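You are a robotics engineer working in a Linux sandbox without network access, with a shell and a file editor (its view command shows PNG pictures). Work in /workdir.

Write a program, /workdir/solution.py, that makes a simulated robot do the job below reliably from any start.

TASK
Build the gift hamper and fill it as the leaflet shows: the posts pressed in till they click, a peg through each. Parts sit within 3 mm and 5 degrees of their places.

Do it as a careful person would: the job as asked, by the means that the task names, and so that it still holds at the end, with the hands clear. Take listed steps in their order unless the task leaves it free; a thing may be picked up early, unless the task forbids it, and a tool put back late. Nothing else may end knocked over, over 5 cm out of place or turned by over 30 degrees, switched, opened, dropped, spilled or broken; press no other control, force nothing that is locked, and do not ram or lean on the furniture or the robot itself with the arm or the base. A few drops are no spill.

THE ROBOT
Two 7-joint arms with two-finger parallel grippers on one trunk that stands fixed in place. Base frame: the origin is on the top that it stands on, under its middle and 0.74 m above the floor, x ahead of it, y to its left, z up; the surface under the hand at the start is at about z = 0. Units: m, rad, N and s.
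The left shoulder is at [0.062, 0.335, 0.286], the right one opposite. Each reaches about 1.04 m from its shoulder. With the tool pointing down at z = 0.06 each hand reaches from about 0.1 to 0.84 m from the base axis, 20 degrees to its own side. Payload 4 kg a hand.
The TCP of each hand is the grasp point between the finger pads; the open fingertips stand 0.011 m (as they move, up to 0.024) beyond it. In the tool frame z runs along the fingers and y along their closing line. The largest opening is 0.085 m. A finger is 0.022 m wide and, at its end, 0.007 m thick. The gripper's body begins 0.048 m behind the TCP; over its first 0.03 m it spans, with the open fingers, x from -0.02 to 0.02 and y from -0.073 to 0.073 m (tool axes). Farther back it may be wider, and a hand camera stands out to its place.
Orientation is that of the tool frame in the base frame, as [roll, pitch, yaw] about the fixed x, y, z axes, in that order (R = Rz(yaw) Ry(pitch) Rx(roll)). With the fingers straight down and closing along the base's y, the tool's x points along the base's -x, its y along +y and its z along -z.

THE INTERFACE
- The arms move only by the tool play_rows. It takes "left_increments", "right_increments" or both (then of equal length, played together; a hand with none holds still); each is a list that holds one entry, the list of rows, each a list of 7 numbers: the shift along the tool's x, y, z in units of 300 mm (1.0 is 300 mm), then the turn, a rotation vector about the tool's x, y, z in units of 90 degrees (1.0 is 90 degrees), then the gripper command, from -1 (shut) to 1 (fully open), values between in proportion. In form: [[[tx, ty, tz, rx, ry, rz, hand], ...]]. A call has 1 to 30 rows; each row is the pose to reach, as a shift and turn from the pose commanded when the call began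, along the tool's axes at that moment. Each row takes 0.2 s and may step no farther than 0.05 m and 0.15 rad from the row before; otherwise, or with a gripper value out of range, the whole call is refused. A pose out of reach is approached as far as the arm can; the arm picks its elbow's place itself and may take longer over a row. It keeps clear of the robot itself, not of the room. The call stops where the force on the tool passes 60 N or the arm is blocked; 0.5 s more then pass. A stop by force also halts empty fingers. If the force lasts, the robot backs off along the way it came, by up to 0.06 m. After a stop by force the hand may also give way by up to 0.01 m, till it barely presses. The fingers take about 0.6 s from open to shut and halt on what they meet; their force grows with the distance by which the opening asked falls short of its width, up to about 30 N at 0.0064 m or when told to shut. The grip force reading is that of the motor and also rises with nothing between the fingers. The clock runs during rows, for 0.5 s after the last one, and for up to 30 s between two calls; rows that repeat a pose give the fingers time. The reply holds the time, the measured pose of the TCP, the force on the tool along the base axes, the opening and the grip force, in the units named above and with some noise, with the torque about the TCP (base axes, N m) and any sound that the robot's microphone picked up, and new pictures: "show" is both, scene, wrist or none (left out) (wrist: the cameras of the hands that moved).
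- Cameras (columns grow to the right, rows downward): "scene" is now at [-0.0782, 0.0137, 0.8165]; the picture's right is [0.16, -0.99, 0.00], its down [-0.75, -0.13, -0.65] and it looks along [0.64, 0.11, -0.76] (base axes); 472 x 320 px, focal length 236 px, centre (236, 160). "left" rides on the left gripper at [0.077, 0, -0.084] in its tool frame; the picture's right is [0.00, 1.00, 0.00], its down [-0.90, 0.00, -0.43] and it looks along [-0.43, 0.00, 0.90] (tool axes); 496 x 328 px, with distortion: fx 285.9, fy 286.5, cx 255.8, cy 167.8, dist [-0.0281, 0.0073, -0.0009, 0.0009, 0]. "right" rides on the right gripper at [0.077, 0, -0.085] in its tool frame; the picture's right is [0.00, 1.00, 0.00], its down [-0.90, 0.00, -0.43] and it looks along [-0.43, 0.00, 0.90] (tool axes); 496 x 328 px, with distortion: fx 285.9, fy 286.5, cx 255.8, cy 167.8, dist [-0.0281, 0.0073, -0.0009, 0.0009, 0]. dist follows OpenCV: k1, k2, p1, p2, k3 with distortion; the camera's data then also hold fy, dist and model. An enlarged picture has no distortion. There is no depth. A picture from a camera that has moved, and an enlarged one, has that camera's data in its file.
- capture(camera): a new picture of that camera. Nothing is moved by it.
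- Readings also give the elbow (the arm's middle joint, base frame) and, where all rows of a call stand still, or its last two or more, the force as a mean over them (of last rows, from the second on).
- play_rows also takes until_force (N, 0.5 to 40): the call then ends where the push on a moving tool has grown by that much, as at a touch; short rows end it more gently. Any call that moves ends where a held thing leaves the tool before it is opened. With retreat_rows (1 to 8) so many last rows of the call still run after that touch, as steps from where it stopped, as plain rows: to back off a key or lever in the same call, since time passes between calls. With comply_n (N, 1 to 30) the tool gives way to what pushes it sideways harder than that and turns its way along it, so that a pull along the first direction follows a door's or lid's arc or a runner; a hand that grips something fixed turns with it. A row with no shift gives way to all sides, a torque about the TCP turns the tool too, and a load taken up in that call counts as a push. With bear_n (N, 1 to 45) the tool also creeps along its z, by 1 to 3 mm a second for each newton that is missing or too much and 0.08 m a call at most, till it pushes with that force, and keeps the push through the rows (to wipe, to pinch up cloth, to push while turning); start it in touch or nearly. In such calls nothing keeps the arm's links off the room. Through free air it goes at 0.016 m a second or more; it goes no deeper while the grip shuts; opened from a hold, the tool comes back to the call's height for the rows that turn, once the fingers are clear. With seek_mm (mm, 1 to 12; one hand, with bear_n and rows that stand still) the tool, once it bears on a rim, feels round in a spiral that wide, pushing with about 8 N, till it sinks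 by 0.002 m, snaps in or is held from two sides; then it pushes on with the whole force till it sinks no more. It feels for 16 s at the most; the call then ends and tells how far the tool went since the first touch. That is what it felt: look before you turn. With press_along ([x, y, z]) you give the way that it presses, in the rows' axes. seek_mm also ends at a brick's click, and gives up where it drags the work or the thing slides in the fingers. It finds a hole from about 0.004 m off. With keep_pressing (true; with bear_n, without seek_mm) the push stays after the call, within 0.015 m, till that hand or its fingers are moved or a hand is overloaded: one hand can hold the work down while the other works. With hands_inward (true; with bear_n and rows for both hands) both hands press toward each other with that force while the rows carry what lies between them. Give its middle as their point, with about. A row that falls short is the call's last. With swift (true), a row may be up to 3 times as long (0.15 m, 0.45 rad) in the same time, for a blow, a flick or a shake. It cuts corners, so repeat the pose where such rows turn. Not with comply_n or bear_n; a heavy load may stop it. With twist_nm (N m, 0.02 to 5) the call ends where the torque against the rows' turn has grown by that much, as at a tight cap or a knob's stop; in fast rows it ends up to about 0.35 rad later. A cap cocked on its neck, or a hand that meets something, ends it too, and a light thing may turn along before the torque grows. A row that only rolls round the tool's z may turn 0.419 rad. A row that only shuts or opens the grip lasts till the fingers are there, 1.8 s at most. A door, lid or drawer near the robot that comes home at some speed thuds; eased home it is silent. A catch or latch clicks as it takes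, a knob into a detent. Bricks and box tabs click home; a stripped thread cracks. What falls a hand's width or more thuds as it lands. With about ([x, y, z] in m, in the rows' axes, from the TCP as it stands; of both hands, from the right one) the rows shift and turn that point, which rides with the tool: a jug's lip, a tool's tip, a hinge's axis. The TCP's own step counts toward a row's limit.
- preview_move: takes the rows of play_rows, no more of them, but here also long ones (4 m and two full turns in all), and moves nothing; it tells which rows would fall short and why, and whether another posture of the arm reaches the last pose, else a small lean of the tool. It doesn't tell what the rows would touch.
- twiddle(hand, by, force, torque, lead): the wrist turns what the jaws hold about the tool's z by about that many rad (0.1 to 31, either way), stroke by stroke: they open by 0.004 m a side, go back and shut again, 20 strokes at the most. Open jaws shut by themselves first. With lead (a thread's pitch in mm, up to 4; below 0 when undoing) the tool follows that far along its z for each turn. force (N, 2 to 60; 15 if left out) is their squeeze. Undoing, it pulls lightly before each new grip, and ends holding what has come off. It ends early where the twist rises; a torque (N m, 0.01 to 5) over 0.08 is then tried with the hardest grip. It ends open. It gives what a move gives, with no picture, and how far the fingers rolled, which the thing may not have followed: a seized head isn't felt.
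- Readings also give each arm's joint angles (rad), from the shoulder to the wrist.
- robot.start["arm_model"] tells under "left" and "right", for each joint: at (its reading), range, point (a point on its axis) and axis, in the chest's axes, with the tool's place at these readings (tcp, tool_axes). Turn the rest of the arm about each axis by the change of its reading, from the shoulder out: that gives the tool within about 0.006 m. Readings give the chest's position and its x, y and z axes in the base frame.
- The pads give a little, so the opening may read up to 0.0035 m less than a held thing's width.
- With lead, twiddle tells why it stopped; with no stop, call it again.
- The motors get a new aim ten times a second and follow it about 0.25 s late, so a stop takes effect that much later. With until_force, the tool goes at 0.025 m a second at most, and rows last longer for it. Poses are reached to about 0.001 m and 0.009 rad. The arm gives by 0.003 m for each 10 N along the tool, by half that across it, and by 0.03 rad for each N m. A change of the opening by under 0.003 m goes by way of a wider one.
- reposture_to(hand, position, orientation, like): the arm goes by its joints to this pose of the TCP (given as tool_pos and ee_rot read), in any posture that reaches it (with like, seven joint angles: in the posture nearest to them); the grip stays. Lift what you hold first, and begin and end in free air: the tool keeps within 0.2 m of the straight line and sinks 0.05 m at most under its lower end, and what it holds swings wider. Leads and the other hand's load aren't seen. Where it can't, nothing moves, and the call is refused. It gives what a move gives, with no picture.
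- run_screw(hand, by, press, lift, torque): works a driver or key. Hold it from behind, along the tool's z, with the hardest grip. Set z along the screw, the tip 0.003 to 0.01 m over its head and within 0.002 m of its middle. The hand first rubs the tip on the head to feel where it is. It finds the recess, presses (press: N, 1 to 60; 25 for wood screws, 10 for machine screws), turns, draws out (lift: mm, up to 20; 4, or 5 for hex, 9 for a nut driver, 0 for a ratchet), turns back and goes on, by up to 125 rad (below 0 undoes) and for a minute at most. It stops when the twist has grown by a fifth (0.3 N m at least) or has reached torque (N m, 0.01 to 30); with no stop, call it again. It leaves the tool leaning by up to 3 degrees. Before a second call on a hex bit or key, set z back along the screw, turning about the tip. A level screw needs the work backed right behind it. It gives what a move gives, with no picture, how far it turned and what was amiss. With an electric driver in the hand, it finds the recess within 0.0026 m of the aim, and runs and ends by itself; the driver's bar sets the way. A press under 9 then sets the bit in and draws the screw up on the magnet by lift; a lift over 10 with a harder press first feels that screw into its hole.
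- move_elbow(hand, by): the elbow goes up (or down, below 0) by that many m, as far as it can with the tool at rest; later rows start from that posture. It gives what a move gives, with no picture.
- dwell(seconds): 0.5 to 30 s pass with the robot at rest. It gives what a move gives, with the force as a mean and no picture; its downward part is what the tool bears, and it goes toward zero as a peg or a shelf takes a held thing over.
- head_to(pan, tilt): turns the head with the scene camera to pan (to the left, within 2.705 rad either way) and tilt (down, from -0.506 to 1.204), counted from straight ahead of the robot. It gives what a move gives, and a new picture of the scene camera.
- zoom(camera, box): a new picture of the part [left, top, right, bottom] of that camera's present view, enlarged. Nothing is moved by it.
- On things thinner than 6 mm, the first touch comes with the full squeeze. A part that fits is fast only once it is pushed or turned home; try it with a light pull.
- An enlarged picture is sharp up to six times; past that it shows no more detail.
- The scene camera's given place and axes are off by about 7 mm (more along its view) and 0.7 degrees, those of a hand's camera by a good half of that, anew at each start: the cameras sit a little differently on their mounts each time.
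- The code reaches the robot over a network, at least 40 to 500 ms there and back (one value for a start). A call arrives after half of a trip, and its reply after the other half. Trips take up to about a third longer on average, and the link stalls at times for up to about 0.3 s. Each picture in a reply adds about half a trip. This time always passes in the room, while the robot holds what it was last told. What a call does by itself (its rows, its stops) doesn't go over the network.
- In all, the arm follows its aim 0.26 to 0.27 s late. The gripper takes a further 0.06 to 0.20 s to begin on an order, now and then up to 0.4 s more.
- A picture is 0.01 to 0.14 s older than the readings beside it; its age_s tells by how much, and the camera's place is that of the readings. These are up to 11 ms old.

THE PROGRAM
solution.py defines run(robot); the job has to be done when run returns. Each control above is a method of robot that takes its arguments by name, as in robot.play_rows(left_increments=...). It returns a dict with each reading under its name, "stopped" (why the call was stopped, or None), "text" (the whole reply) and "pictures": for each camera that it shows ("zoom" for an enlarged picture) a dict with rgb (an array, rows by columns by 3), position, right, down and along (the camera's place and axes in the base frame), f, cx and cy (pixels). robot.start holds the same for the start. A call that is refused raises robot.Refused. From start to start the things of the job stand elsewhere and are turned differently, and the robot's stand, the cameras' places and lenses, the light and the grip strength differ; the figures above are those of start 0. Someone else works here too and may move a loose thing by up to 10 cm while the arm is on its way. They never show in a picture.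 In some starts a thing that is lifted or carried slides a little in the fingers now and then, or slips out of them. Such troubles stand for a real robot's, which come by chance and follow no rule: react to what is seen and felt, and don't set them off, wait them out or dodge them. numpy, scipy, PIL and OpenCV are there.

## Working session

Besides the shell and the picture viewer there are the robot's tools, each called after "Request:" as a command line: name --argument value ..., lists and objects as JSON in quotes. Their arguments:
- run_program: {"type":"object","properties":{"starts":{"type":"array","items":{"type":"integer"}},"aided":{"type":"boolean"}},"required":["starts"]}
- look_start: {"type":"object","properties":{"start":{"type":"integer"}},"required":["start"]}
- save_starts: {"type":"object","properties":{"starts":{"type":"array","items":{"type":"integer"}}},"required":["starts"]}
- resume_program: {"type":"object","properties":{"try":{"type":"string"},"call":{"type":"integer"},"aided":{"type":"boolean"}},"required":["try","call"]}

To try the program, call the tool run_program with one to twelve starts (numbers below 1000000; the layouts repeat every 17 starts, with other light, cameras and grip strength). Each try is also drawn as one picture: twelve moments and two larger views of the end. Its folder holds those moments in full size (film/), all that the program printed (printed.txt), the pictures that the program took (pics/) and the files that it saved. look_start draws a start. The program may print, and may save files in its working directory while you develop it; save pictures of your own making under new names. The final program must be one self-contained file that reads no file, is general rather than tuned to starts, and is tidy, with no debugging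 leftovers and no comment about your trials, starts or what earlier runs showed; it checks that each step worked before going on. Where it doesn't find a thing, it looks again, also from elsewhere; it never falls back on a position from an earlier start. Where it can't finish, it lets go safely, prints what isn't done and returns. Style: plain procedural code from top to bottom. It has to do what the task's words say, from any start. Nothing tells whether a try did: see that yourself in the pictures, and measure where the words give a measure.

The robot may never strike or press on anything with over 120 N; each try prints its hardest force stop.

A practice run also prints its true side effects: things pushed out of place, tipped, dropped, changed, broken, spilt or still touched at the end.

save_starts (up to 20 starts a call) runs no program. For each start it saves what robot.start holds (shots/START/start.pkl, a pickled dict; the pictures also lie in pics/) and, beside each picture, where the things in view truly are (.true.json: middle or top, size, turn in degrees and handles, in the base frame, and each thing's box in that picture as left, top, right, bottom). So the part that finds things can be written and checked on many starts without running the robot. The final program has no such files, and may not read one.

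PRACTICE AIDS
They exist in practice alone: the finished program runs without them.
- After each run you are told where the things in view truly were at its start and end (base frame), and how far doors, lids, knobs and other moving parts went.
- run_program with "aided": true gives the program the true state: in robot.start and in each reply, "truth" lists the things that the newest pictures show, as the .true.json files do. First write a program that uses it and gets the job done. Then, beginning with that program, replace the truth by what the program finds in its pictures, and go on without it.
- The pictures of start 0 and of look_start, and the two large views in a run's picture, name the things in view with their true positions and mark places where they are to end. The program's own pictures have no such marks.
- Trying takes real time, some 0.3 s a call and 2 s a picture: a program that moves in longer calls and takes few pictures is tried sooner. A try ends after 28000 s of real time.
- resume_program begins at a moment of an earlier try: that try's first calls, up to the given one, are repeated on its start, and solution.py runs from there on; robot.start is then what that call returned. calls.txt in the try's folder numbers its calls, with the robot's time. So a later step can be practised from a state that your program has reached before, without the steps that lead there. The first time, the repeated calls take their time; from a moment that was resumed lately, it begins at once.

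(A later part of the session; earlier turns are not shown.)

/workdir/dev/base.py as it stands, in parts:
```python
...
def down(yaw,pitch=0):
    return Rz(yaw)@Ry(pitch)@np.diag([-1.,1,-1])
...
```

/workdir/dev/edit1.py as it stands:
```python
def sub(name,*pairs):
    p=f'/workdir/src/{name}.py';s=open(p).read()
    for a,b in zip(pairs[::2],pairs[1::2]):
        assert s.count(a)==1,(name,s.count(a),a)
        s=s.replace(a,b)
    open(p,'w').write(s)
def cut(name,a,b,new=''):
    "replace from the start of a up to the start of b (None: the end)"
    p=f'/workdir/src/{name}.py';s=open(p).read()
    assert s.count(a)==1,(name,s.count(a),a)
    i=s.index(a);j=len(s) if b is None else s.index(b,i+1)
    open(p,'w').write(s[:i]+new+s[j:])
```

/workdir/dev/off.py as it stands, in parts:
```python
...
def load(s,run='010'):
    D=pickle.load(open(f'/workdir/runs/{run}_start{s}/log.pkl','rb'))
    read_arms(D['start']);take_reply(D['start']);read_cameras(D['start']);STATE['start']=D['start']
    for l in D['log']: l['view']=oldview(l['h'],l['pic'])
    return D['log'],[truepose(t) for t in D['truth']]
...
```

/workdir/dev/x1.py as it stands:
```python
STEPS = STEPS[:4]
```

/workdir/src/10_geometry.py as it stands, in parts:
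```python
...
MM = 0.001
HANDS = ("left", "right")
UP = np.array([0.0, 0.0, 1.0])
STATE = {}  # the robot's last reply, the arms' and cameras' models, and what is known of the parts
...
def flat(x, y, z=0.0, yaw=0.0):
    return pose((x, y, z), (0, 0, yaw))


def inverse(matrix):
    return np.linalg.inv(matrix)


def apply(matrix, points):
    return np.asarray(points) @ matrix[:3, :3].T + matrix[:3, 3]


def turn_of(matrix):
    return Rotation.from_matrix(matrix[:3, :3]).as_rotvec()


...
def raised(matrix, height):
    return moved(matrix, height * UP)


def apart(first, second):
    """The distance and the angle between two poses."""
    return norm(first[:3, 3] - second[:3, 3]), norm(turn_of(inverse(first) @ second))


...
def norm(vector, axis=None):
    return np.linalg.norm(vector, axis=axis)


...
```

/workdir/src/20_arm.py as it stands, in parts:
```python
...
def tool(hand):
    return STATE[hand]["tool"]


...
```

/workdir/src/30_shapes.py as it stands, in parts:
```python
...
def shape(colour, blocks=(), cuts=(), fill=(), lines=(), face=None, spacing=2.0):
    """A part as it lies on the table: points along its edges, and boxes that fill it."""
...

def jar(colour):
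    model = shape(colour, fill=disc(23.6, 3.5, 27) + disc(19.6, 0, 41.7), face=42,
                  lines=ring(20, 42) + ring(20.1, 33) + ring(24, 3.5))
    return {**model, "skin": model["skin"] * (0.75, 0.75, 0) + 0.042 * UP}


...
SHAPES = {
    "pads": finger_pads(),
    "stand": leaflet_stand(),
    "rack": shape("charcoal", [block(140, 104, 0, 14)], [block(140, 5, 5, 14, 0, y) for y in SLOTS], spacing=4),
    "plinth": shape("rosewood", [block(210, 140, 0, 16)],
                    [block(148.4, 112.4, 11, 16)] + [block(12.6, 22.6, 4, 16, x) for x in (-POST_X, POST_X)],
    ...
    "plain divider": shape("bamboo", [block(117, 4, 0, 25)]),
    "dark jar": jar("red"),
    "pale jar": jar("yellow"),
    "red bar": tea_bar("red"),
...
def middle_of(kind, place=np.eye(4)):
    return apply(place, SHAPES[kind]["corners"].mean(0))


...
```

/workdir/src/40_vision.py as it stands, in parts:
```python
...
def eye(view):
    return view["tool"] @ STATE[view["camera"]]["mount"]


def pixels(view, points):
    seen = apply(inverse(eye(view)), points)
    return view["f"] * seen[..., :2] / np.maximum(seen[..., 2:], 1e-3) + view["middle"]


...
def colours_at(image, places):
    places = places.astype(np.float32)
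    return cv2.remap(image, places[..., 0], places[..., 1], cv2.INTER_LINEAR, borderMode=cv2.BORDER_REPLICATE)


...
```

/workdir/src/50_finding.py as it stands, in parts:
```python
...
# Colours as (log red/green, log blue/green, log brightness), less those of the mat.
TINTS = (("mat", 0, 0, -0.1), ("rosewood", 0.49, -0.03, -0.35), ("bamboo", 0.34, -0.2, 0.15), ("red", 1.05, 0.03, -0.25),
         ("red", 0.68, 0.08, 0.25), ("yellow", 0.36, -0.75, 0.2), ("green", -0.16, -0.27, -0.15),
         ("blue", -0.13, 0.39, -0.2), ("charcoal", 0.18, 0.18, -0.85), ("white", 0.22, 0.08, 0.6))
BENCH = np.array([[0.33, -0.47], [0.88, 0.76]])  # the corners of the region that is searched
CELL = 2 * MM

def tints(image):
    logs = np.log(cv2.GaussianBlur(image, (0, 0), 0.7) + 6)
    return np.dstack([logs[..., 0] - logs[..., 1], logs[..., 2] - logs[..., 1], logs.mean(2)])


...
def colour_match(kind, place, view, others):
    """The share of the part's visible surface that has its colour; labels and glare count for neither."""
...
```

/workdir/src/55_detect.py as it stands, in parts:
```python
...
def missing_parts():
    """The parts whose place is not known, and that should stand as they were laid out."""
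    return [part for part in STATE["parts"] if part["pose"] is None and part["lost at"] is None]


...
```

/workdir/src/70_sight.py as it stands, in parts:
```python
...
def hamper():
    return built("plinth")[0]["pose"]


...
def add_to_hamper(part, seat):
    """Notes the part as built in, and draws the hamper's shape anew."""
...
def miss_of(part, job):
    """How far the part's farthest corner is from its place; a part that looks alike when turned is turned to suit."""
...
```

```bash
cd /workdir && export OMP_NUM_THREADS=1 OPENBLAS_NUM_THREADS=1 && python3 - <<'E'
exec(open('/workdir/dev/edit1.py').read())
print(open('/workdir/dev/edit1.py').read())
E
cat dev/off.py dev/t14.py dev/show.py dev/lg.sh dev/ins.py; ls runs; ls dev
```

```text
def sub(name,*pairs):
    p=f'/workdir/src/{name}.py';s=open(p).read()
    for a,b in zip(pairs[::2],pairs[1::2]):
        assert s.count(a)==1,(name,s.count(a),a)
        s=s.replace(a,b)
    open(p,'w').write(s)
def cut(name,a,b,new=''):
    "replace from the start of a up to the start of b (None: the end)"
    p=f'/workdir/src/{name}.py';s=open(p).read()
    assert s.count(a)==1,(name,s.count(a),a)
    i=s.index(a);j=len(s) if b is None else s.index(b,i+1)
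    open(p,'w').write(s[:i]+new+s[j:])

import pickle,glob,sys,time
for f in sorted(glob.glob('/workdir/src/*.py')): exec(compile(open(f).read(),f,'exec'))
np.set_printoptions(suppress=True,linewidth=200)
NAMES={'hamper plinth':'plinth','deep hamper tray':'deep tray','shallow hamper tray':'shallow tray','long notched divider':'long divider','short notched divider':'short divider','plain divider':'plain divider','small dark honey jar':'dark jar','small pale honey jar':'pale jar','red tea bar':'red bar','green tea bar':'green bar','blue tea bar':'blue bar','hamper lid':'lid','bamboo peg':'peg','hamper handle rail':'rail'}
def truepose(t):
    k=NAMES.get(t['name'],t['name'])
    return k,flat(t['centre'][0],t['centre'][1],t['foot_top_z'][0],np.radians(t['yaw']+(90 if 'bar' in k else 0)))
def oldview(h,pic):
    v=as_view(h,pic)
    if 'dist' in pic:
        lens,plain=(np.array([[pic["f"],0,v['middle'][0]],[0,f,v['middle'][1]],[0,0,1]]) for f in (pic["fy"],pic["f"]))
        v['image']=cv2.undistort(v['image'],lens,np.array(pic["dist"]),None,plain)
    v['blockers']=blockers(h,v['tool']);return v
def load(s,run='010'):
    D=pickle.load(open(f'/workdir/runs/{run}_start{s}/log.pkl','rb'))
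    read_arms(D['start']);take_reply(D['start']);read_cameras(D['start']);STATE['start']=D['start']
    for l in D['log']: l['view']=oldview(l['h'],l['pic'])
    return D['log'],[truepose(t) for t in D['truth']]
def overlay(view,parts,k=2,others=(),col=(255,0,255)):
    im=cv2.resize(np.clip(view['image'],0,255).astype(np.uint8)[...,::-1],None,fx=k,fy=k,interpolation=cv2.INTER_CUBIC)
    for i,(kind,p) in enumerate(parts):
        s=edge_samples(kind,p,view,list(others)+[q for j,q in enumerate(parts) if j!=i])
        for u in s['at']: cv2.circle(im,tuple(np.rint(((u+0.5)*k-0.5)*16).astype(int).tolist()),8,col,-1,cv2.LINE_AA,4)
    return im
# t14.py run kind x y views... : the general finder on logged views
exec(open('/workdir/dev/off.py').read())
ims=[]
for arg in sys.argv[1:]:
    run,kind,x,y,*ns=arg.split(',');D=pickle.load(open(f'/workdir/runs/{run}/log.pkl','rb'));STATE.update(D['state'])
    views=[{**D['views'][int(n)],'image':D['views'][int(n)]['image'].astype(np.float32)} for n in ns]
    c=np.array([float(x),float(y)]);t=time.time()
    p,m=locate(kind,views,(c-0.12,c+0.12),scenery())
    print(run,kind,'merit',round(float(m),3),(p[:3,3]*1000).round(1),turn_of(p).round(2),f'{time.time()-t:.1f}s')
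    p2,su=fit(kind,p,views,(0.001,0.001,0.001,0.02,0.02,0.02),scenery());print('  su',su,apart(p,p2))
    ims+=[overlay(v,[(kind,p2)],1,scenery()) for v in (views*2)[:3]]
cv2.imwrite('/workdir/pics/a.png',np.vstack([np.hstack([cv2.resize(i,(496,328)) for i in ims[k:k+3]]) for k in range(0,len(ims),3)]))
# usage: show.py run out k fit[:viewindex] ...
exec(open('/workdir/dev/off.py').read())
run,k=sys.argv[1],float(sys.argv[2]);D=pickle.load(open(f'/workdir/runs/{run}/log.pkl','rb'));STATE.update(D['state'])
ims=[]
for a in sys.argv[3:]:
    if a[0]=='v':
        v=D['views'][int(a[1:])];ims.append(cv2.resize(v['image'][...,::-1],None,fx=k,fy=k,interpolation=cv2.INTER_CUBIC));continue
    n,_,j=a.partition(':');j=int(j or 0);f=D['fits'][int(n)]
    v={**D['views'][f['views'][j]],'blockers':f['blockers'][j]};v['image']=v['image'].astype(np.float32)
    if f['shape'] is not None: SHAPES['hamper']=f['shape']
    ims.append(overlay(v,[(f['kind'],f['pose'])],k,f['others']))
c=2 if len(ims)>1 and k>1 else min(3,len(ims))
while len(ims)%c: ims.append(ims[0]*0)
ims=[cv2.resize(i,ims[0].shape[1::-1]) for i in ims]
cv2.imwrite('/workdir/pics/a.png',np.vstack([np.hstack(ims[i:i+c]) for i in range(0,len(ims),c)]))
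#!/bin/bash
# lg.sh run from_call to_call [width]: the log between two calls, without the simple fits
awk -v a=$2 -v b=$3 '/^ +#[0-9]+/{n=substr($1,2)+0} n>=a&&n<=b' /workdir/runs/$1/log.txt | grep -v zoom | sed "s/ j3=[-0-9.]*//; s/  */ /g; s/'until_force'/uf/; s/; the commanded pose is now the measured one//" | cut -c1-${4:-190}
# ins.py kindword runs... : the calls of slide_in for such parts
import sys,re
for run in sys.argv[2:]:
    on=False;out=[]
    for l in open(f'/workdir/runs/{run}/log.txt'):
        if '> enter' in l:
            on=re.search(sys.argv[1],l) is not None
            if on: out.append(f"\n{run[-7:]} {l.split('enter')[1].strip()}:")
        elif l.startswith(' >') and 'push_home' not in l or l.startswith('STEP'): on=False
        elif on and '#' in l and 'zoom' not in l:
            m=re.search(r'\[ *([-\d.]+) +([-\d.]+) +([-\d.]+) *\] F \[(.*?)\]',l)
            out.append(f" {'seek' if 'seek' in l else ''}{'*' if 'UF' in l else ''}z{m[3]}({m[4].replace(', ',',')})")
    print(''.join(out),end='')
002_start1
003_start0
004_start0
005_start0
005_start1
005_start2
005_start20
006_start0
006_start22
007_start0
008_start0
009_start0
010_start0
010_start1
010_start11
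010_start13
010_start14
010_start2
010_start4
010_start7
010_start8
010_start9
011_start0
012_start0
012_start1
012_start2
013_start3
013_start5
013_start6
014_start3
014_start5
014_start6
015_start10
015_start12
015_start14
015_start15
015_start4
015_start7
015_start8
015_start9
016_start12
016_start16
016_start4
016_start9
017_start10
017_start11
017_start12
017_start13
017_start14
017_start15
017_start4
017_start8
base.py
brief.sh
collect.py
dims.py
e1.py
edit1.py
holds.pkl
ins.py
layouts.pkl
lg.sh
loads.py
names.py
off.py
ortho.py
prep.pkl
prep.py
show.py
src_bak_2149
src_bak_ctx5
state0.pkl
state1.pkl
state11.pkl
state13.pkl
state14.pkl
state2.pkl
state4.pkl
state7.pkl
state8.pkl
state9.pkl
t1.py
t10.py
t11.py
t12.py
t13.py
t14.py
t15.py
t16.py
t2.py
t3.py
t4.py
t5.py
t6.py
t7.py
t8.py
t9.py
tail.py
x1.py
x2.py
```

```bash
cd /workdir && export OMP_NUM_THREADS=1 OPENBLAS_NUM_THREADS=1 && cat > dev/tail.py <<'E'


# ================= development instrumentation
import pickle, traceback, time as _time
np.set_printoptions(suppress=True, linewidth=220)
_LOG = open("log.txt", "w"); _FITS = []; _N = [0]; _VIEWS = {}; _SNAP = {}; _CALLS = []; _HUNTS = []
def L(*a): print(*a, file=_LOG, flush=True)
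def V6(d): return f"{(d[:3,3]*1000).round(2)} {(turn_of(d)*1000).round(1)}"
def _state(): return pickle.dumps({k: v for k, v in STATE.items() if k != "reply"})
class _Proxy:
    def __init__(s, r): s.r = r; s.start = r.start; s.Refused = r.Refused
    def __getattr__(s, name):
        def f(**k):
            h = k.get("hand") or k.get("camera") or ("left" if "left_increments" in k else "right")
            try: r = getattr(s.r, name)(**k)
            except s.r.Refused as e:
                L("   REFUSED", name, e); raise
            _N[0] += 1
            if name in ("zoom", "capture"): L(f"   #{_N[0]} {name} {h} {k.get('box')}"); return r
            rows = k.get(h + "_increments", [[]])[0]
            extra = [l for l in r["text"].split("\n") if l and not l.startswith(("left_", "right_", "chest", "head", "time", "left joints", "right joints"))]
            extra = [l.replace("the force on the tool changed by as much as was asked; the commanded pose now lies on the row's line, as far along as the tool got", "UF") for l in extra]
            _CALLS.append((name, k, {a: b for a, b in r.items() if a not in ("pictures", "text")}))
            opts = {a: (np.round(b, 2).tolist()) for a, b in k.items() if "incre" not in a and a not in ("hand", "like", "position", "orientation", "show")}
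            if h in HANDS:
              L(f"   #{_N[0]} t={r['time']:.0f} {h[0]} {'n='+str(len(rows)) if rows else name}", opts or "", (np.array(r[h+'_tool_pos'])*1000).round(1), "F", r[h+"_force"], "T", r[h+"_ft_torque"], f"o={r[h+'_opening']*1000:.1f}/{r[h+'_grasp_force']:.0f} j3={r[h+'_joint angles'][2]:.2f}", *extra)
            return r
        return f
_look = look
def look(robot, hand, *things):
    v = _look(robot, hand, *things); v["n"] = _N[0]
    _VIEWS[v["n"]] = {k: (x.astype(np.uint8) if k == "image" else x) for k, x in v.items()}
    return v
_fit = fit; _QUIET = [0]
def fit(kind, place, views, spread, others=(), frame=None):
    p, su = _fit(kind, place, views, spread, others, frame)
    if not _QUIET[0] and "n" in views[0]:
        cm = colour_match(kind, p, views[0], list(others)) if "colour" in SHAPES[kind] else 1
        L(f"  fit[{len(_FITS)}] {kind} v{[v['n'] for v in views]} su={su:.2f} col={cm:.2f} d={V6(inverse(place) @ p)} at {(p[:3,3]*1000).round(1)}")
        _FITS.append(dict(kind=kind, start=place, pose=p, views=[v["n"] for v in views], blockers=[v["blockers"] for v in views], others=list(others), spread=spread, frame=frame, shape=SHAPES[kind] if kind == "hamper" else None))
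    return p, su
def _quiet(f):
    def g(*a, **k):
        _QUIET[0] += 1
        try: return f(*a, **k)
        finally: _QUIET[0] -= 1
    return g
detect, detect_dividers, fit_mounts, seat_camera, judge, find_hamper = map(_quiet, (detect, detect_dividers, fit_mounts, seat_camera, judge, find_hamper))
def _traced(f):
    def g(*a, **k):
        L(" >", f.__name__, *[x["kind"] for x in a if isinstance(x, dict) and "kind" in x],
          *[f"{x['hand']} cost={x['cost']:.1f} open={x['opening']*1000:.0f} grasp={V6(x['pose'])}" for x in a if isinstance(x, dict) and "aim" in x], f"cpu {_time.process_time():.0f}")
        try: return f(*a, **k)
        except Setback as e:
            L(" ! SETBACK in", f.__name__, e); raise
    return g
for _n in ("take", "seat_part", "set_down", "let_go", "survey", "recover", "enter", "push_home", "aim_at_seat", "press_down", "centre_peg", "press_on", "take_off", "put_aside", "choose", "overview", "click_home", "withdraw",
           "hunt", "hand_over", "thread", "square_up", "turn_upright", "look_round"):
    if _n in globals(): globals()[_n] = _traced(globals()[_n])
_line_up = line_up
def line_up(robot, hand, target, *a):
    _line_up(robot, hand, target, *a)
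    L("  lined up", V6(inverse(target) @ tool(hand)))
_sight_seated = sight_seated
def sight_seated(robot, part, job):
    _sight_seated(robot, part, job)
    L(f" SEATED {part['kind']} miss={miss_of(part, job)*1000:.1f}", V6(inverse(hamper() @ job["seat"]) @ part["pose"]))
_sight_load = sight_load
def sight_load(robot, hand):
    b = STATE[hand]["in hand"]; v = _sight_load(robot, hand)
    L(f" LOAD moved {apart(b, STATE[hand]['in hand'])[0]*1000:.1f}mm {apart(b, STATE[hand]['in hand'])[1]*1000:.0f}mrad", V6(inverse(b) @ STATE[hand]["in hand"])); return v
_locate = locate
def locate(kind, views, region, known, hints):
    p, m = _locate(kind, views, region, known, hints)
    L(f" LOCATE[{len(_HUNTS)}] {kind} v{[v['n'] for v in views]} merit={m:.3f} middle {(middle_of(kind, p)*1000).round(1)} z-row {p[2,:3].round(2)}")
    _HUNTS.append(dict(kind=kind, views=[(v["n"], v["tool"]) for v in views], region=region, known=known, hints=hints, pose=p, merit=m, state=_state()))
    return p, m
_survey = survey
def survey(robot, lookouts):
    L("  missing before", [p["kind"] for p in STATE["parts"] if p["pose"] is None])
    _survey(robot, lookouts)
    L("  missing after", [p["kind"] for p in STATE["parts"] if p["pose"] is None])
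_choose = choose; _CHOICES = []
def choose(robot, job):
    _CHOICES.append((_N[0], job, _state())); return _choose(robot, job)
_do_step = do_step
def do_step(robot, job):
    n = [j is job for j in ALL_STEPS].index(True)
    L(f"STEP {n} {job['kind']} call {_N[0]} cpu {_time.process_time():.0f}")
    _SNAP.setdefault(n, (_N[0], _state()))
    return _do_step(robot, job)
ALL_STEPS = list(STEPS)
_run = run
def run(robot):
    robot = _Proxy(robot)
    try:
        dev_run(robot) if "dev_run" in globals() else _run(robot)
    except Exception:
        L(traceback.format_exc()); print(traceback.format_exc()[-100:])
    L("END call", _N[0], "cpu", _time.process_time())
    pickle.dump(dict(calls=_CALLS, fits=_FITS, views=_VIEWS, snap=_SNAP, hunts=_HUNTS, choices=_CHOICES, state={k: v for k, v in STATE.items() if k != "reply"}), open("log.pkl", "wb"))
E
cat dev/x1.py | head -60; cat dev/t12.py; cat dev/t16.py; grep -n "fit.*jar" runs/017_start14/log.txt | head -20
```

```text
STEPS = STEPS[:4]
exec(open('/workdir/dev/off.py').read())
H=pickle.load(open('/workdir/dev/holds.pkl','rb'))
import re
def est(h,v,pads,others):
    sw=0.003 if 'divider' in h['kind'] else 0.05
    return fit(h['kind'],v['tool']@h['planned'],[v],(0.002,0.0004,0.005,0.008,sw,0.006),others,pads)
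if len(sys.argv)>2: exec(open(sys.argv[2]).read())
for h in sorted(H,key=lambda h:h['kind']):
    if not re.search(sys.argv[1],h['kind']): continue
    STATE.update(h['state']);out=[]
    for v,pads,others in h['shots'][:5]:
        v={**v,'image':v['image'].astype(np.float32)}
        p,su=est(h,v,pads,others)
        d=inverse(pads)@p@inverse(v['tool']@h['planned'])@pads
        out.append(f"({d[0,3]*1e3:4.1f} {d[2,3]*1e3:4.1f} {turn_of(d)[1]*1e3:3.0f})")
    print(h['kind'][:9].ljust(9),h['run'][9:].ljust(2),*out)
exec(open('/workdir/dev/off.py').read())
for run in ('017_start14','017_start4','017_start12','017_start13'):
    D=pickle.load(open(f'/workdir/runs/{run}/log.pkl','rb'));STATE.update(D['state'])
    for kind in ('dark jar','pale jar'):
        T=[]
        for f in [f for f in D['fits'] if f['kind']==kind][:2]:
            v={**D['views'][f['views'][0]]};v['image']=v['image'].astype(np.float32);t=tints(v['image'])-STATE[v['camera']]['mat']
            a=np.linspace(0,2*np.pi,40);pts=apply(f['pose'],np.concatenate([np.c_[r*np.cos(a),r*np.sin(a),a*0+z] for r,z in ((24.2,10),(24.2,20),(23,29))])*MM)
            pts=pts[~covered(v,pts,[(kind,f['pose'])])]
            T+=list(colours_at(t.astype(np.float32),pixels(v,pts)[None])[0])
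        print(run,kind,np.percentile(T,(25,50,75),axis=0).round(2).tolist())
221:  fit[55] pale jar v[110] su=0.78 col=0.99 d=[ 0.12 -0.8   0.  ] [0. 0. 0.] at [708.8 246.5   0. ]
224:  fit[56] pale jar v[112] su=0.78 col=0.99 d=[ 0.29 -0.19  0.  ] [ 0.  0. -0.] at [709.1 246.3   0. ]
234:  fit[57] pale jar v[120] su=0.75 col=0.99 d=[-0.01  0.61 -0.11] [ 1.4 -0.8 -0. ] at [708.7 243.6  63.1]
235:  fit[58] pale jar v[120] su=0.79 col=0.99 d=[ 0.08  0.86 -0.21] [15.7 -2.2 -0. ] at [708.8 243.8  63. ]
236:  fit[59] pale jar v[120] su=0.79 col=0.99 d=[ 0.08  0.89 -0.22] [17.1 -2.2 -0. ] at [708.8 243.8  63. ]
243:  fit[60] pale jar v[123] su=0.79 col=0.99 d=[-0.05  0.73 -0.16] [ 0.6  0.1 -0. ] at [546.5 106.7 106.2]
244:  fit[61] pale jar v[123] su=0.80 col=0.99 d=[-0.05  0.8  -0.2 ] [ 4.   0.2 -0. ] at [546.5 106.6 106.2]
245:  fit[62] pale jar v[123] su=0.80 col=0.99 d=[-0.05  0.82 -0.19] [ 4.4  0.2 -0. ] at [546.5 106.6 106.2]
249:  fit[63] pale jar v[125] su=0.77 col=0.99 d=[-0.12  0.67 -0.1 ] [ 0.3  0.2 -0. ] at [545.3 106.   73.6]
250:  fit[64] pale jar v[125] su=0.77 col=0.99 d=[-0.12  0.77 -0.06] [ 2.1  0.4 -0. ] at [545.3 105.9  73.7]
251:  fit[65] pale jar v[125] su=0.76 col=0.99 d=[-0.11  0.8  -0.04] [ 3.   0.2 -0. ] at [545.3 105.8  73.7]
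271:  fit[69] pale jar v[135] su=0.76 col=0.99 d=[ 0.61  1.71 -0.04] [ 0.  0. -0.] at [548.2 104.9  19.3]
272:  fit[70] pale jar v[135] su=0.74 col=0.99 d=[ 0.14  1.2  -1.26] [ 2.5 12.1 -0. ] at [548.7 105.4  18. ]
273:  fit[71] pale jar v[135] su=0.75 col=0.99 d=[-1.23 -0.12 -0.78] [ 15.5 -10.   -0.1] at [547.7 104.4  19.2]
286:  fit[73] dark jar v[141] su=0.81 col=0.99 d=[-0.43 -0.67 -0.  ] [ 0. -0. -0.] at [604.7 337.4  -0. ]
289:  fit[74] dark jar v[143] su=0.82 col=0.99 d=[ 0.3   0.19 -0.  ] [0. 0. 0.] at [605.  337.6  -0. ]
296:  fit[75] dark jar v[148] su=0.86 col=0.99 d=[-0.1   0.64 -0.26] [ 3.6  0.5 -0. ] at [605.8 336.6  61.3]
297:  fit[76] dark jar v[148] su=0.89 col=0.99 d=[-0.1   0.85 -0.5 ] [15.5  1.  -0. ] at [605.8 336.8  61.1]
298:  fit[77] dark jar v[148] su=0.89 col=0.99 d=[-0.1   0.87 -0.52] [16.4  1.  -0. ] at [605.8 336.8  61.1]
305:  fit[78] dark jar v[151] su=0.66 col=0.99 d=[-0.1   1.33 -0.21] [ 2.6  0.3 -0. ] at [474.  109.4 106.8]
```

```bash
cd /workdir && export OMP_NUM_THREADS=1 OPENBLAS_NUM_THREADS=1 && grep -n "LOAD\|fit.*hamper" runs/017_start14/log.txt | sed -n 1,5p; python3 - <<'E'
exec(open('/workdir/dev/off.py').read())
D=pickle.load(open('runs/017_start14/log.pkl','rb'))
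print(sorted(D['views']))
E
python3 dev/show.py 017_start14 1.4 v110 v141 v120 v148
```

```text
18:  fit[0] hamper v[14] su=0.94 col=1.00 d=[ 0.23  0.91 -0.01] [ 0.1  0.5 -1.4] at [510.4 137.6  -0. ]
37: LOAD moved 0.5mm 1mrad [-0.44 -0.04  0.09] [-0.1 -0.  -0.7]
45: LOAD moved 0.0mm 0mrad [-0.   -0.03  0.03] [-0.  -0.  -0.2]
51: LOAD moved 0.0mm 0mrad [-0.   -0.01  0.01] [-0.  -0.  -0.1]
52:  fit[12] hamper v[14, 27, 29] su=0.94 col=1.00 d=[ 0.02  0.09 -0.1 ] [-0.2  0.3 -0.7] at [510.4 137.5  -0.1]
[6, 8, 10, 12, 14, 17, 19, 25, 27, 29, 39, 41, 44, 46, 51, 53, 55, 71, 74, 78, 80, 87, 90, 92, 104, 106, 110, 112, 120, 123, 125, 135, 137, 141, 143, 148, 151, 153, 161, 163, 166, 168, 173, 175, 177, 185, 187, 190, 192, 199, 204, 206, 210, 212, 215, 217, 220, 222, 224, 227, 229, 232, 234, 237, 239, 242, 244, 246, 249, 251, 254, 256]
```

View /workdir/pics/a.png

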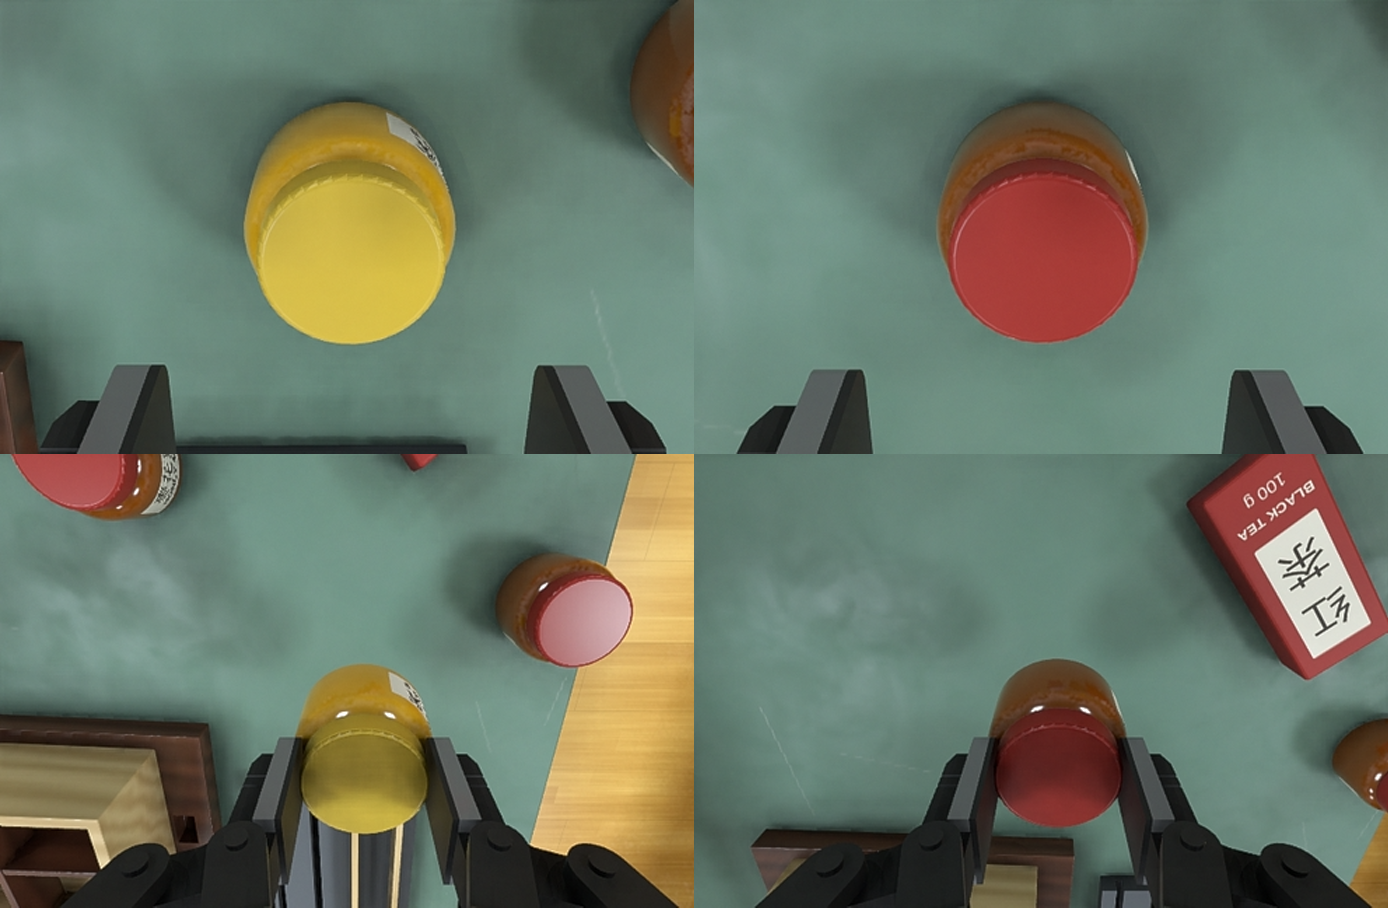

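```bash
cd /workdir && export OMP_NUM_THREADS=1 OPENBLAS_NUM_THREADS=1 && cat > dev/t16.py <<'E'
exec(open('/workdir/dev/off.py').read())
for run in ('017_start14','017_start4','017_start12','017_start13','017_start11','017_start10','014_start5'):
    D=pickle.load(open(f'/workdir/runs/{run}/log.pkl','rb'));STATE.update(D['state'])
    for kind in ('dark jar','pale jar'):
        T=[];S=[]
        for f in [f for f in D['fits'] if f['kind']==kind][:2]:
            v={**D['views'][f['views'][0]]};v['image']=v['image'].astype(np.float32);v.pop('shares',0);t=tints(v['image'])-STATE[v['camera']]['mat']
            a=np.linspace(0,2*np.pi,80);n=np.c_[np.cos(a),np.sin(a),a*0]
            pts=apply(f['pose'],np.concatenate([n*r+UP*z for r,z in ((23.5,12),(23.5,20),(22,28))])*MM)
            nn=np.tile(n,(3,1))@f['pose'][:3,:3].T;w=eye(v)[:3,3]-pts;w/=norm(w,1)[:,None]
            pts=pts[(nn*w).sum(1)>0.1]
            if len(pts): T+=list(colours_at(t.astype(np.float32),pixels(v,pts)[None])[0])
        if T: print(run,kind,np.percentile(T,(25,50,75),axis=0).round(2).tolist())
E
python3 dev/t16.py
```

```text
017_start14 dark jar [[0.41, -0.54, -0.67], [0.5, -0.27, -0.59], [0.7, -0.2, -0.51]]
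017_start14 pale jar [[0.36, -1.1, -0.27], [0.42, -0.7, -0.23], [0.47, -0.47, -0.17]]
017_start4 dark jar [[0.45, -0.48, -0.78], [0.55, -0.33, -0.68], [0.69, -0.23, -0.59]]
017_start4 pale jar [[0.23, -1.13, -0.32], [0.38, -0.61, -0.23], [0.47, -0.06, 0.01]]
017_start12 dark jar [[0.23, -0.72, -0.51], [0.44, -0.21, -0.31], [0.74, -0.0, 0.1]]
017_start12 pale jar [[0.23, -1.13, -0.17], [0.28, -0.15, 0.02], [0.46, 0.01, 0.21]]
017_start13 dark jar [[0.3, -0.65, -0.47], [0.53, -0.3, -0.4], [0.75, -0.08, 0.07]]
017_start13 pale jar [[0.4, -1.02, -0.21], [0.44, -0.84, -0.16], [0.46, -0.65, -0.09]]
017_start11 dark jar [[0.25, -0.71, -0.66], [0.46, -0.22, -0.54], [0.76, -0.1, -0.44]]
017_start11 pale jar [[0.24, -1.18, -0.24], [0.35, -0.49, -0.18], [0.45, -0.01, 0.16]]
017_start10 dark jar [[0.23, -0.57, -0.65], [0.31, -0.14, -0.49], [0.72, -0.01, -0.07]]
017_start10 pale jar [[0.38, -1.14, -0.28], [0.42, -0.72, -0.24], [0.47, -0.56, -0.21]]
014_start5 dark jar [[0.27, -0.75, -0.59], [0.48, -0.26, -0.49], [0.76, -0.04, -0.07]]
014_start5 pale jar [[0.39, -1.19, -0.2], [0.42, -0.69, -0.14], [0.47, -0.53, -0.08]]
```

```bash
cd /workdir && export OMP_NUM_THREADS=1 OPENBLAS_NUM_THREADS=1 && python3 - <<'E'
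exec(open('/workdir/dev/edit1.py').read())
sub('30_shapes','''def jar(colour):
    model = shape(colour,''','''def jar(colour, honey):
    model = shape(colour,''',
'''    return {**model, "skin": model["skin"] * (0.75, 0.75, 0) + 0.042 * UP}''',
'''    return {**model, "colours": {colour, honey}, "skin": model["skin"] * (0.75, 0.75, 0) + 0.042 * UP}''',
'jar("red")','jar("red", "brown")','jar("yellow")','jar("yellow", "yellow")')
cut('50_finding','TINTS = ','BENCH = ','''TINTS = (("mat", 0, 0, -0.1), ("rosewood", 0.49, -0.03, -0.35), ("bamboo", 0.34, -0.2, 0.15),
         ("red", 1.05, 0.03, -0.25), ("red", 0.68, 0.08, 0.25), ("yellow", 0.36, -0.75, 0.2),
         ("brown", 0.72, -0.5, -0.55), ("green", -0.16, -0.27, -0.15), ("blue", -0.13, 0.39, -0.2),
         ("charcoal", 0.18, 0.18, -0.85), ("white", 0.22, 0.08, 0.6))
''')
E
cat dev/t11.py; cat dev/t10.py | head -40
```

```text
exec(open('/workdir/dev/off.py').read())
def peg(L=25,T=19,w=4.5,t=2.5):
    lines=[]
    for e,s,u in itertools.product((-1,1),repeat=3):
        m=np.array([e,s,u])
        for a,b,o in (((0,w,w),(T,w,w),(0,1,1)),((T,w,w),(L,t,t),(0.3,1,1)),((L,0,t),(L,t,t),(1,0,1)),((L,t,0),(L,t,t),(1,1,0))):
            lines.append(np.array([a,b,o])*m+[[0,0,4.5],[0,0,4.5],[0,0,0]])
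    return shape("bamboo",fill=[block(2*T,9,0,9),block(2*L,2*t,4.5-t,4.5+t)],lines=lines,spacing=0.7)
def getv(D,f,j=0):
    v={**D['views'][f['views'][j]],'blockers':f['blockers'][j],'clear':None};v['image']=v['image'].astype(np.float32);return v
D=pickle.load(open('runs/014_start5/log.pkl','rb'));STATE.update(D['state'])
F=[D['fits'][i] for i in (317,318,333,334,342,343)]
def score(m):
    SHAPES['peg']=m;tot=[];ps=[]
    for f in F:
        v=getv(D,f);p,su=fit('peg',f['pose'],[v],level(0.003,0.02));s=edge_samples('peg',p,v,[]);o,st=nearest_edges(v,s,2)
        tot.append((su,np.sum(st/(1+(o/0.5)**2))/len(o)));ps.append((inverse(f['pose'])@p)[:2,3]*1000)
    return np.mean(tot,0).round(3),np.round(ps,1).tolist()
b=dict(L=25,T=19,w=4.5,t=2.5);print(score(peg()))
for k,vals in (('L',(24.5,25.5)),('T',(18,20,21)),('w',(4.35,4.65)),('t',(2.2,2.8,3.1))):
    for x in vals: print(k,x,score(peg(**{**b,k:x}))[0])
# jar rings
J=[]
for r in ('014_start5','014_start3','014_start6'):
    E=pickle.load(open(f'runs/{r}/log.pkl','rb'))
    for f in E['fits']:
        if 'jar' in f['kind'] and f['frame'] is None and abs(f['pose'][2,3])<1e-4: J.append((E['state'],getv(E,f),f))
print(len(J))
for z in (0,1,2,3,4,26,28,29,30,31,32,33,34):
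    row=[]
    for r in np.arange(18,25.1,0.5):
        SHAPES['x']=shape('red',fill=disc(r-0.3,z-0.2,z+0.2) + disc(19.6,z+0.3,41.7),lines=ring(r,z));t=[]
        for st,v,f in J:
            STATE.update(st);s=edge_samples('x',f['pose'],v,[])
            if len(s['at']): o,g=nearest_edges(v,s,2);t.append(np.sum(g/(1+(o/0.7)**2)))
        row.append(np.mean(t))
    print(z,np.round(row).astype(int))
exec(open('dev/off.py').read())
for s in range(17):
    st=pickle.load(open(f'shots/{s}/start.pkl','rb'))
    if s in (0,1,2,4,7,8,9,11,13,14):
        STATE.update(pickle.load(open(f'dev/state{s}.pkl','rb')))
    keep=[p for p in STATE['parts'] if p['kind']!='stand'];STATE['parts']=keep
    find_stands(as_view('scene',st['pictures']['scene']))
    print(s,[apply(p,[(.15,-.213,.262),(.15,.213,.262)])[:,:2].round(2).tolist() for k,p in scenery(kind='stand')])
    if s in (0,1,2,4,7,8,9,11,13,14): pickle.dump(STATE,open(f'dev/state{s}.pkl','wb'))
```

```bash
cd /workdir && export OMP_NUM_THREADS=1 OPENBLAS_NUM_THREADS=1 && cat > dev/plan.py <<'E'
exec(open('/workdir/dev/off.py').read())
import copy
LAY=pickle.load(open('/workdir/dev/layouts.pkl','rb'))
def setup(s):
    STATE.clear();STATE.update(copy.deepcopy(LAY[s]))
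    for p in STATE['parts']: p.setdefault('lost at',None);p.setdefault('doubted',False)
    bare=np.ones((650,650),bool);frame=flat(*BENCH.mean(0))@flat(-0.65,-0.65)
    bare[:,int((0.82-frame[0,3])/CELL):]=False
    STATE['bare']=bare,frame
    for h in HANDS: STATE[h]['held']=None
    STATE['reply']={h+'_opening':0.085 for h in HANDS}
    pl=STATE['parts'][0]
    if pl["pose"][:2, 0] @ (-1, 1) < 0: pl["pose"] = pl["pose"] @ flat(0, 0, 0, np.pi)
    add_to_hamper(pl,np.eye(4))
NOTE=[]
def take(robot,part,plan):
    part['pose']=part['pose']@plan['turn'];STATE[plan['hand']].update({'held':part,'in hand':inverse(plan['pose']),'width':plan['width']});STATE[plan['hand']]['tool']=raised(part['pose']@plan['pose'],0.06)
    NOTE.append(f"pick:{plan['hand'][0]}{plan['cost']:.1f}")
def set_down(robot,hand,spot):
    STATE[hand]['held']['pose']=spot;STATE[hand]['held']=None;NOTE.append(f"down({spot[0,3]:.2f},{spot[1,3]:.2f})")
def hand_over(robot,giver,place,plan):
    part=STATE[giver]['held'];part['pose']=place;STATE[giver]['held']=None;NOTE.append(f"over{place[:3,3].round(2)}");take(robot,part,plan)
def dry(job):
    NOTE.clear();t=time.time()
    try: part,plan=choose(None,job)
    except Setback as e: return None,f"FAIL({e}) {NOTE}"
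    return part,f"{plan['hand'][0]}{plan['cost']:.1f}"+("["+" ".join(NOTE)+"]" if NOTE else "")+(f"<{time.time()-t:.0f}s>" if time.time()-t>4 else "")
if __name__=='__main__' and sys.argv[0].endswith('plan.py'):
  for s in map(int,sys.argv[1:]):
    setup(s);out=[f"miss={[p['kind'] for p in missing_parts()]}"]*bool(missing_parts())
    for job in STEPS:
        part,txt=dry(job);out.append(job['kind'][:2]+':'+txt)
        if part is None: part=[p for p in STATE['parts'] if p['kind']==job['kind'] and not p['built']][0]
        add_to_hamper(part,job['seat'])
    print(s,*out,flush=True)
E
(python3 dev/plan.py 0 1 2 3 4 5 6 7 8 > /tmp/p1.txt 2>&1 &) ; timeout 570 python3 dev/plan.py 9 10 11 12 13 14 15 16; sleep 5; cat /tmp/p1.txt
```

```text
9 de:l0.0 lo:l0.0 sh:l0.6 pa:l1.0 da:l1.0 da:l2.0 pa:l1.0 sh:l0.0 pl:l2.4 pl:l4.0 re:l0.5 gr:l0.1 bl:l0.5 li:r0.5 po:l0.6 po:l0.9 ra:l0.0[pick:l1.8 down(0.71,0.36)]<13s> pe:r0.5 pe:l0.5[pick:r0.5 down(0.57,-0.18)]<5s>
10 de:l0.0 lo:l0.0 sh:l0.0 pa:l1.0 da:l1.0 da:l1.0 pa:l2.6 sh:l0.0 pl:l1.6 pl:l2.6 re:l0.5 gr:l0.1 bl:l0.5[pick:l2.2 down(0.57,0.54)] li:r0.2 po:r1.0 po:l0.9 ra:l0.0[pick:r1.8 down(0.57,-0.12)]<7s> pe:r0.5 pe:l0.5[pick:r0.0 down(0.57,-0.18)]<6s>
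11 de:l0.0 lo:l0.0 sh:l0.4 pa:l1.0 da:l1.0 da:l1.8 pa:l2.4 sh:l0.0 pl:l2.1 pl:l3.4 re:l0.5 gr:l0.1 bl:l0.5 li:r0.5 po:r1.0 po:l1.1 ra:l0.0[pick:l2.7 down(0.71,0.42)]<14s> pe:r0.5 pe:l0.5[pick:r0.0 down(0.57,-0.18)]<5s>
12 de:l0.0 lo:l0.0 sh:l0.9 pa:l1.0 da:l1.0 da:l2.0 pa:l1.0 sh:l0.0 pl:l2.9 pl:FAIL(no way was found to take the plain divider) [] re:l0.5 gr:l0.4 bl:l0.5 li:r0.5 po:r0.9 po:l0.9 ra:l0.0[pick:r2.1 down(0.57,-0.12)]<8s> pe:r0.5 pe:l0.5[pick:r0.0 down(0.57,-0.18)]<7s>
13 de:l0.0 lo:l0.0 sh:l0.0 pa:l1.0 da:l1.0 da:l1.0[pick:l1.0 down(0.57,0.36)] pa:l2.0 sh:l0.0 pl:l1.0 pl:l1.6 re:l0.5 gr:l0.1 bl:l0.5 li:r0.0 po:l0.6 po:l0.6 ra:r1.6 pe:r0.5 pe:l0.5[pick:r1.2 down(0.57,-0.18)]<5s>
14 de:l0.0 lo:l0.0 sh:l0.0 pa:l1.0 da:l1.0 da:l2.7 pa:l2.0 sh:l0.0 pl:l0.6 pl:l1.5 re:l0.5 gr:l0.1 bl:l0.5 li:r0.0 po:l1.0 po:l1.2[pick:l0.6 down(0.57,-0.30)]<13s> ra:l0.0[pick:r2.6 down(0.57,-0.12)]<11s> pe:l0.5[pick:r0.0 down(0.57,-0.12)]<7s> pe:r0.5
15 de:l0.0 lo:l0.0 sh:l0.0 pa:l1.0 da:l1.0 da:l1.0 pa:l1.0 sh:l0.0 pl:l1.1 pl:l2.1 re:l1.4 gr:l0.1 bl:l0.5 li:r0.5 po:l0.6 po:l1.4 ra:r1.8 pe:r0.5 pe:l0.5[pick:r0.5 down(0.57,-0.18)]<5s>
16 de:l0.0 lo:l0.0 sh:l0.4 pa:l1.0 da:l1.0 da:l2.0 pa:l2.0 sh:l0.0 pl:l2.1 pl:l3.6 re:l1.5 gr:l0.1 bl:l0.5 li:r0.5 po:l0.0 po:l0.3 ra:r2.0 pe:r0.5 pe:l0.5[pick:r0.0 down(0.57,-0.18)]<5s>
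0 de:l0.0 lo:l0.0 sh:l0.0 pa:l1.0 da:l1.0 da:l2.0 pa:l1.5 sh:l0.0 pl:l0.5 pl:l1.2 re:l0.5 gr:l0.1 bl:l0.5 li:r0.0 po:l0.6 po:l0.6 ra:l0.0[pick:l3.0 down(0.57,-0.12)]<9s> pe:r0.5 pe:l0.5[pick:r0.1 down(0.57,-0.18)]<5s>
1 de:l0.0 lo:l0.0 sh:l0.0 pa:l1.0 da:l1.0 da:l1.4 pa:l1.0 sh:r0.0 pl:l0.5 pl:l1.4 re:l1.2 gr:l0.1 bl:l0.5 li:r0.0 po:l0.6 po:l1.9 ra:l0.0[pick:r2.3 down(0.57,-0.06)]<8s> pe:r0.5 pe:l0.5[pick:r1.0 down(0.57,-0.18)]<6s>
2 de:l0.0 lo:l0.0 sh:l0.0 pa:l1.0 da:l1.0 da:l1.0 pa:l2.0 sh:l0.0 pl:l1.1 pl:l2.2 re:l1.4 gr:l0.1 bl:l0.5 li:r0.5 po:r0.9 po:l1.7 ra:l0.0[pick:r2.9 down(0.57,-0.06)]<9s> pe:r0.5 pe:l0.5[pick:r0.0 down(0.57,-0.18)]<5s>
3 de:l0.0 lo:l0.0 sh:l0.0 pa:l1.0 da:l1.0 da:l1.0 pa:l1.0 sh:l0.0 pl:l1.3 pl:l2.3 re:l0.5 gr:l0.1 bl:l0.6 li:r0.0 po:l0.6 po:l0.9 ra:r1.6 pe:r0.5 pe:l0.5[pick:r1.8 down(0.57,-0.18)]<5s>
4 de:l0.0 lo:l0.0 sh:l0.3 pa:l1.0 da:l1.0 da:l1.6 pa:l1.0 sh:l0.0 pl:l2.0 pl:l3.3 re:l0.5 gr:l1.5 bl:l0.5 li:r0.0 po:l1.3 po:l1.2[pick:l0.6 down(0.57,-0.30)]<13s> ra:r1.5 pe:l0.6[pick:r0.0 down(0.57,-0.12)]<8s> pe:r0.5
5 de:l0.0 lo:l0.0 sh:l0.1 pa:l1.0 da:l1.0 da:l2.0 pa:l2.2 sh:l0.0 pl:l1.9 pl:l3.1 re:l0.5 gr:l0.1 bl:l0.5 li:r0.0 po:l0.0 po:l0.6 ra:r0.0[pick:r1.4 down(0.57,-0.18)]<9s> pe:r0.5 pe:l0.5[pick:r1.1 down(0.57,-0.18)]<5s>
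6 de:l0.0 lo:l0.0 sh:l0.0 pa:l1.0 da:l1.0 da:l2.6 pa:l1.0 sh:l0.0 pl:l1.1 pl:l2.3 re:l0.5 gr:l0.1 bl:l0.5 li:r0.5 po:r1.6 po:l0.6 ra:r1.8 pe:r0.5 pe:l0.5[pick:r0.0 down(0.57,-0.18)]<6s>
7 de:l0.0 lo:l0.0 sh:l0.0 pa:l1.0 da:l1.0 da:l2.7 pa:l1.4 sh:l0.0 pl:l0.5 pl:l0.5 re:l0.9 gr:l0.1 bl:l0.5 li:r0.0 po:l0.3 po:l0.9 ra:l0.0[pick:l2.1 down(0.71,0.42)]<12s> pe:r0.5 pe:l0.5[pick:r0.5 down(0.57,-0.18)]<5s>
```

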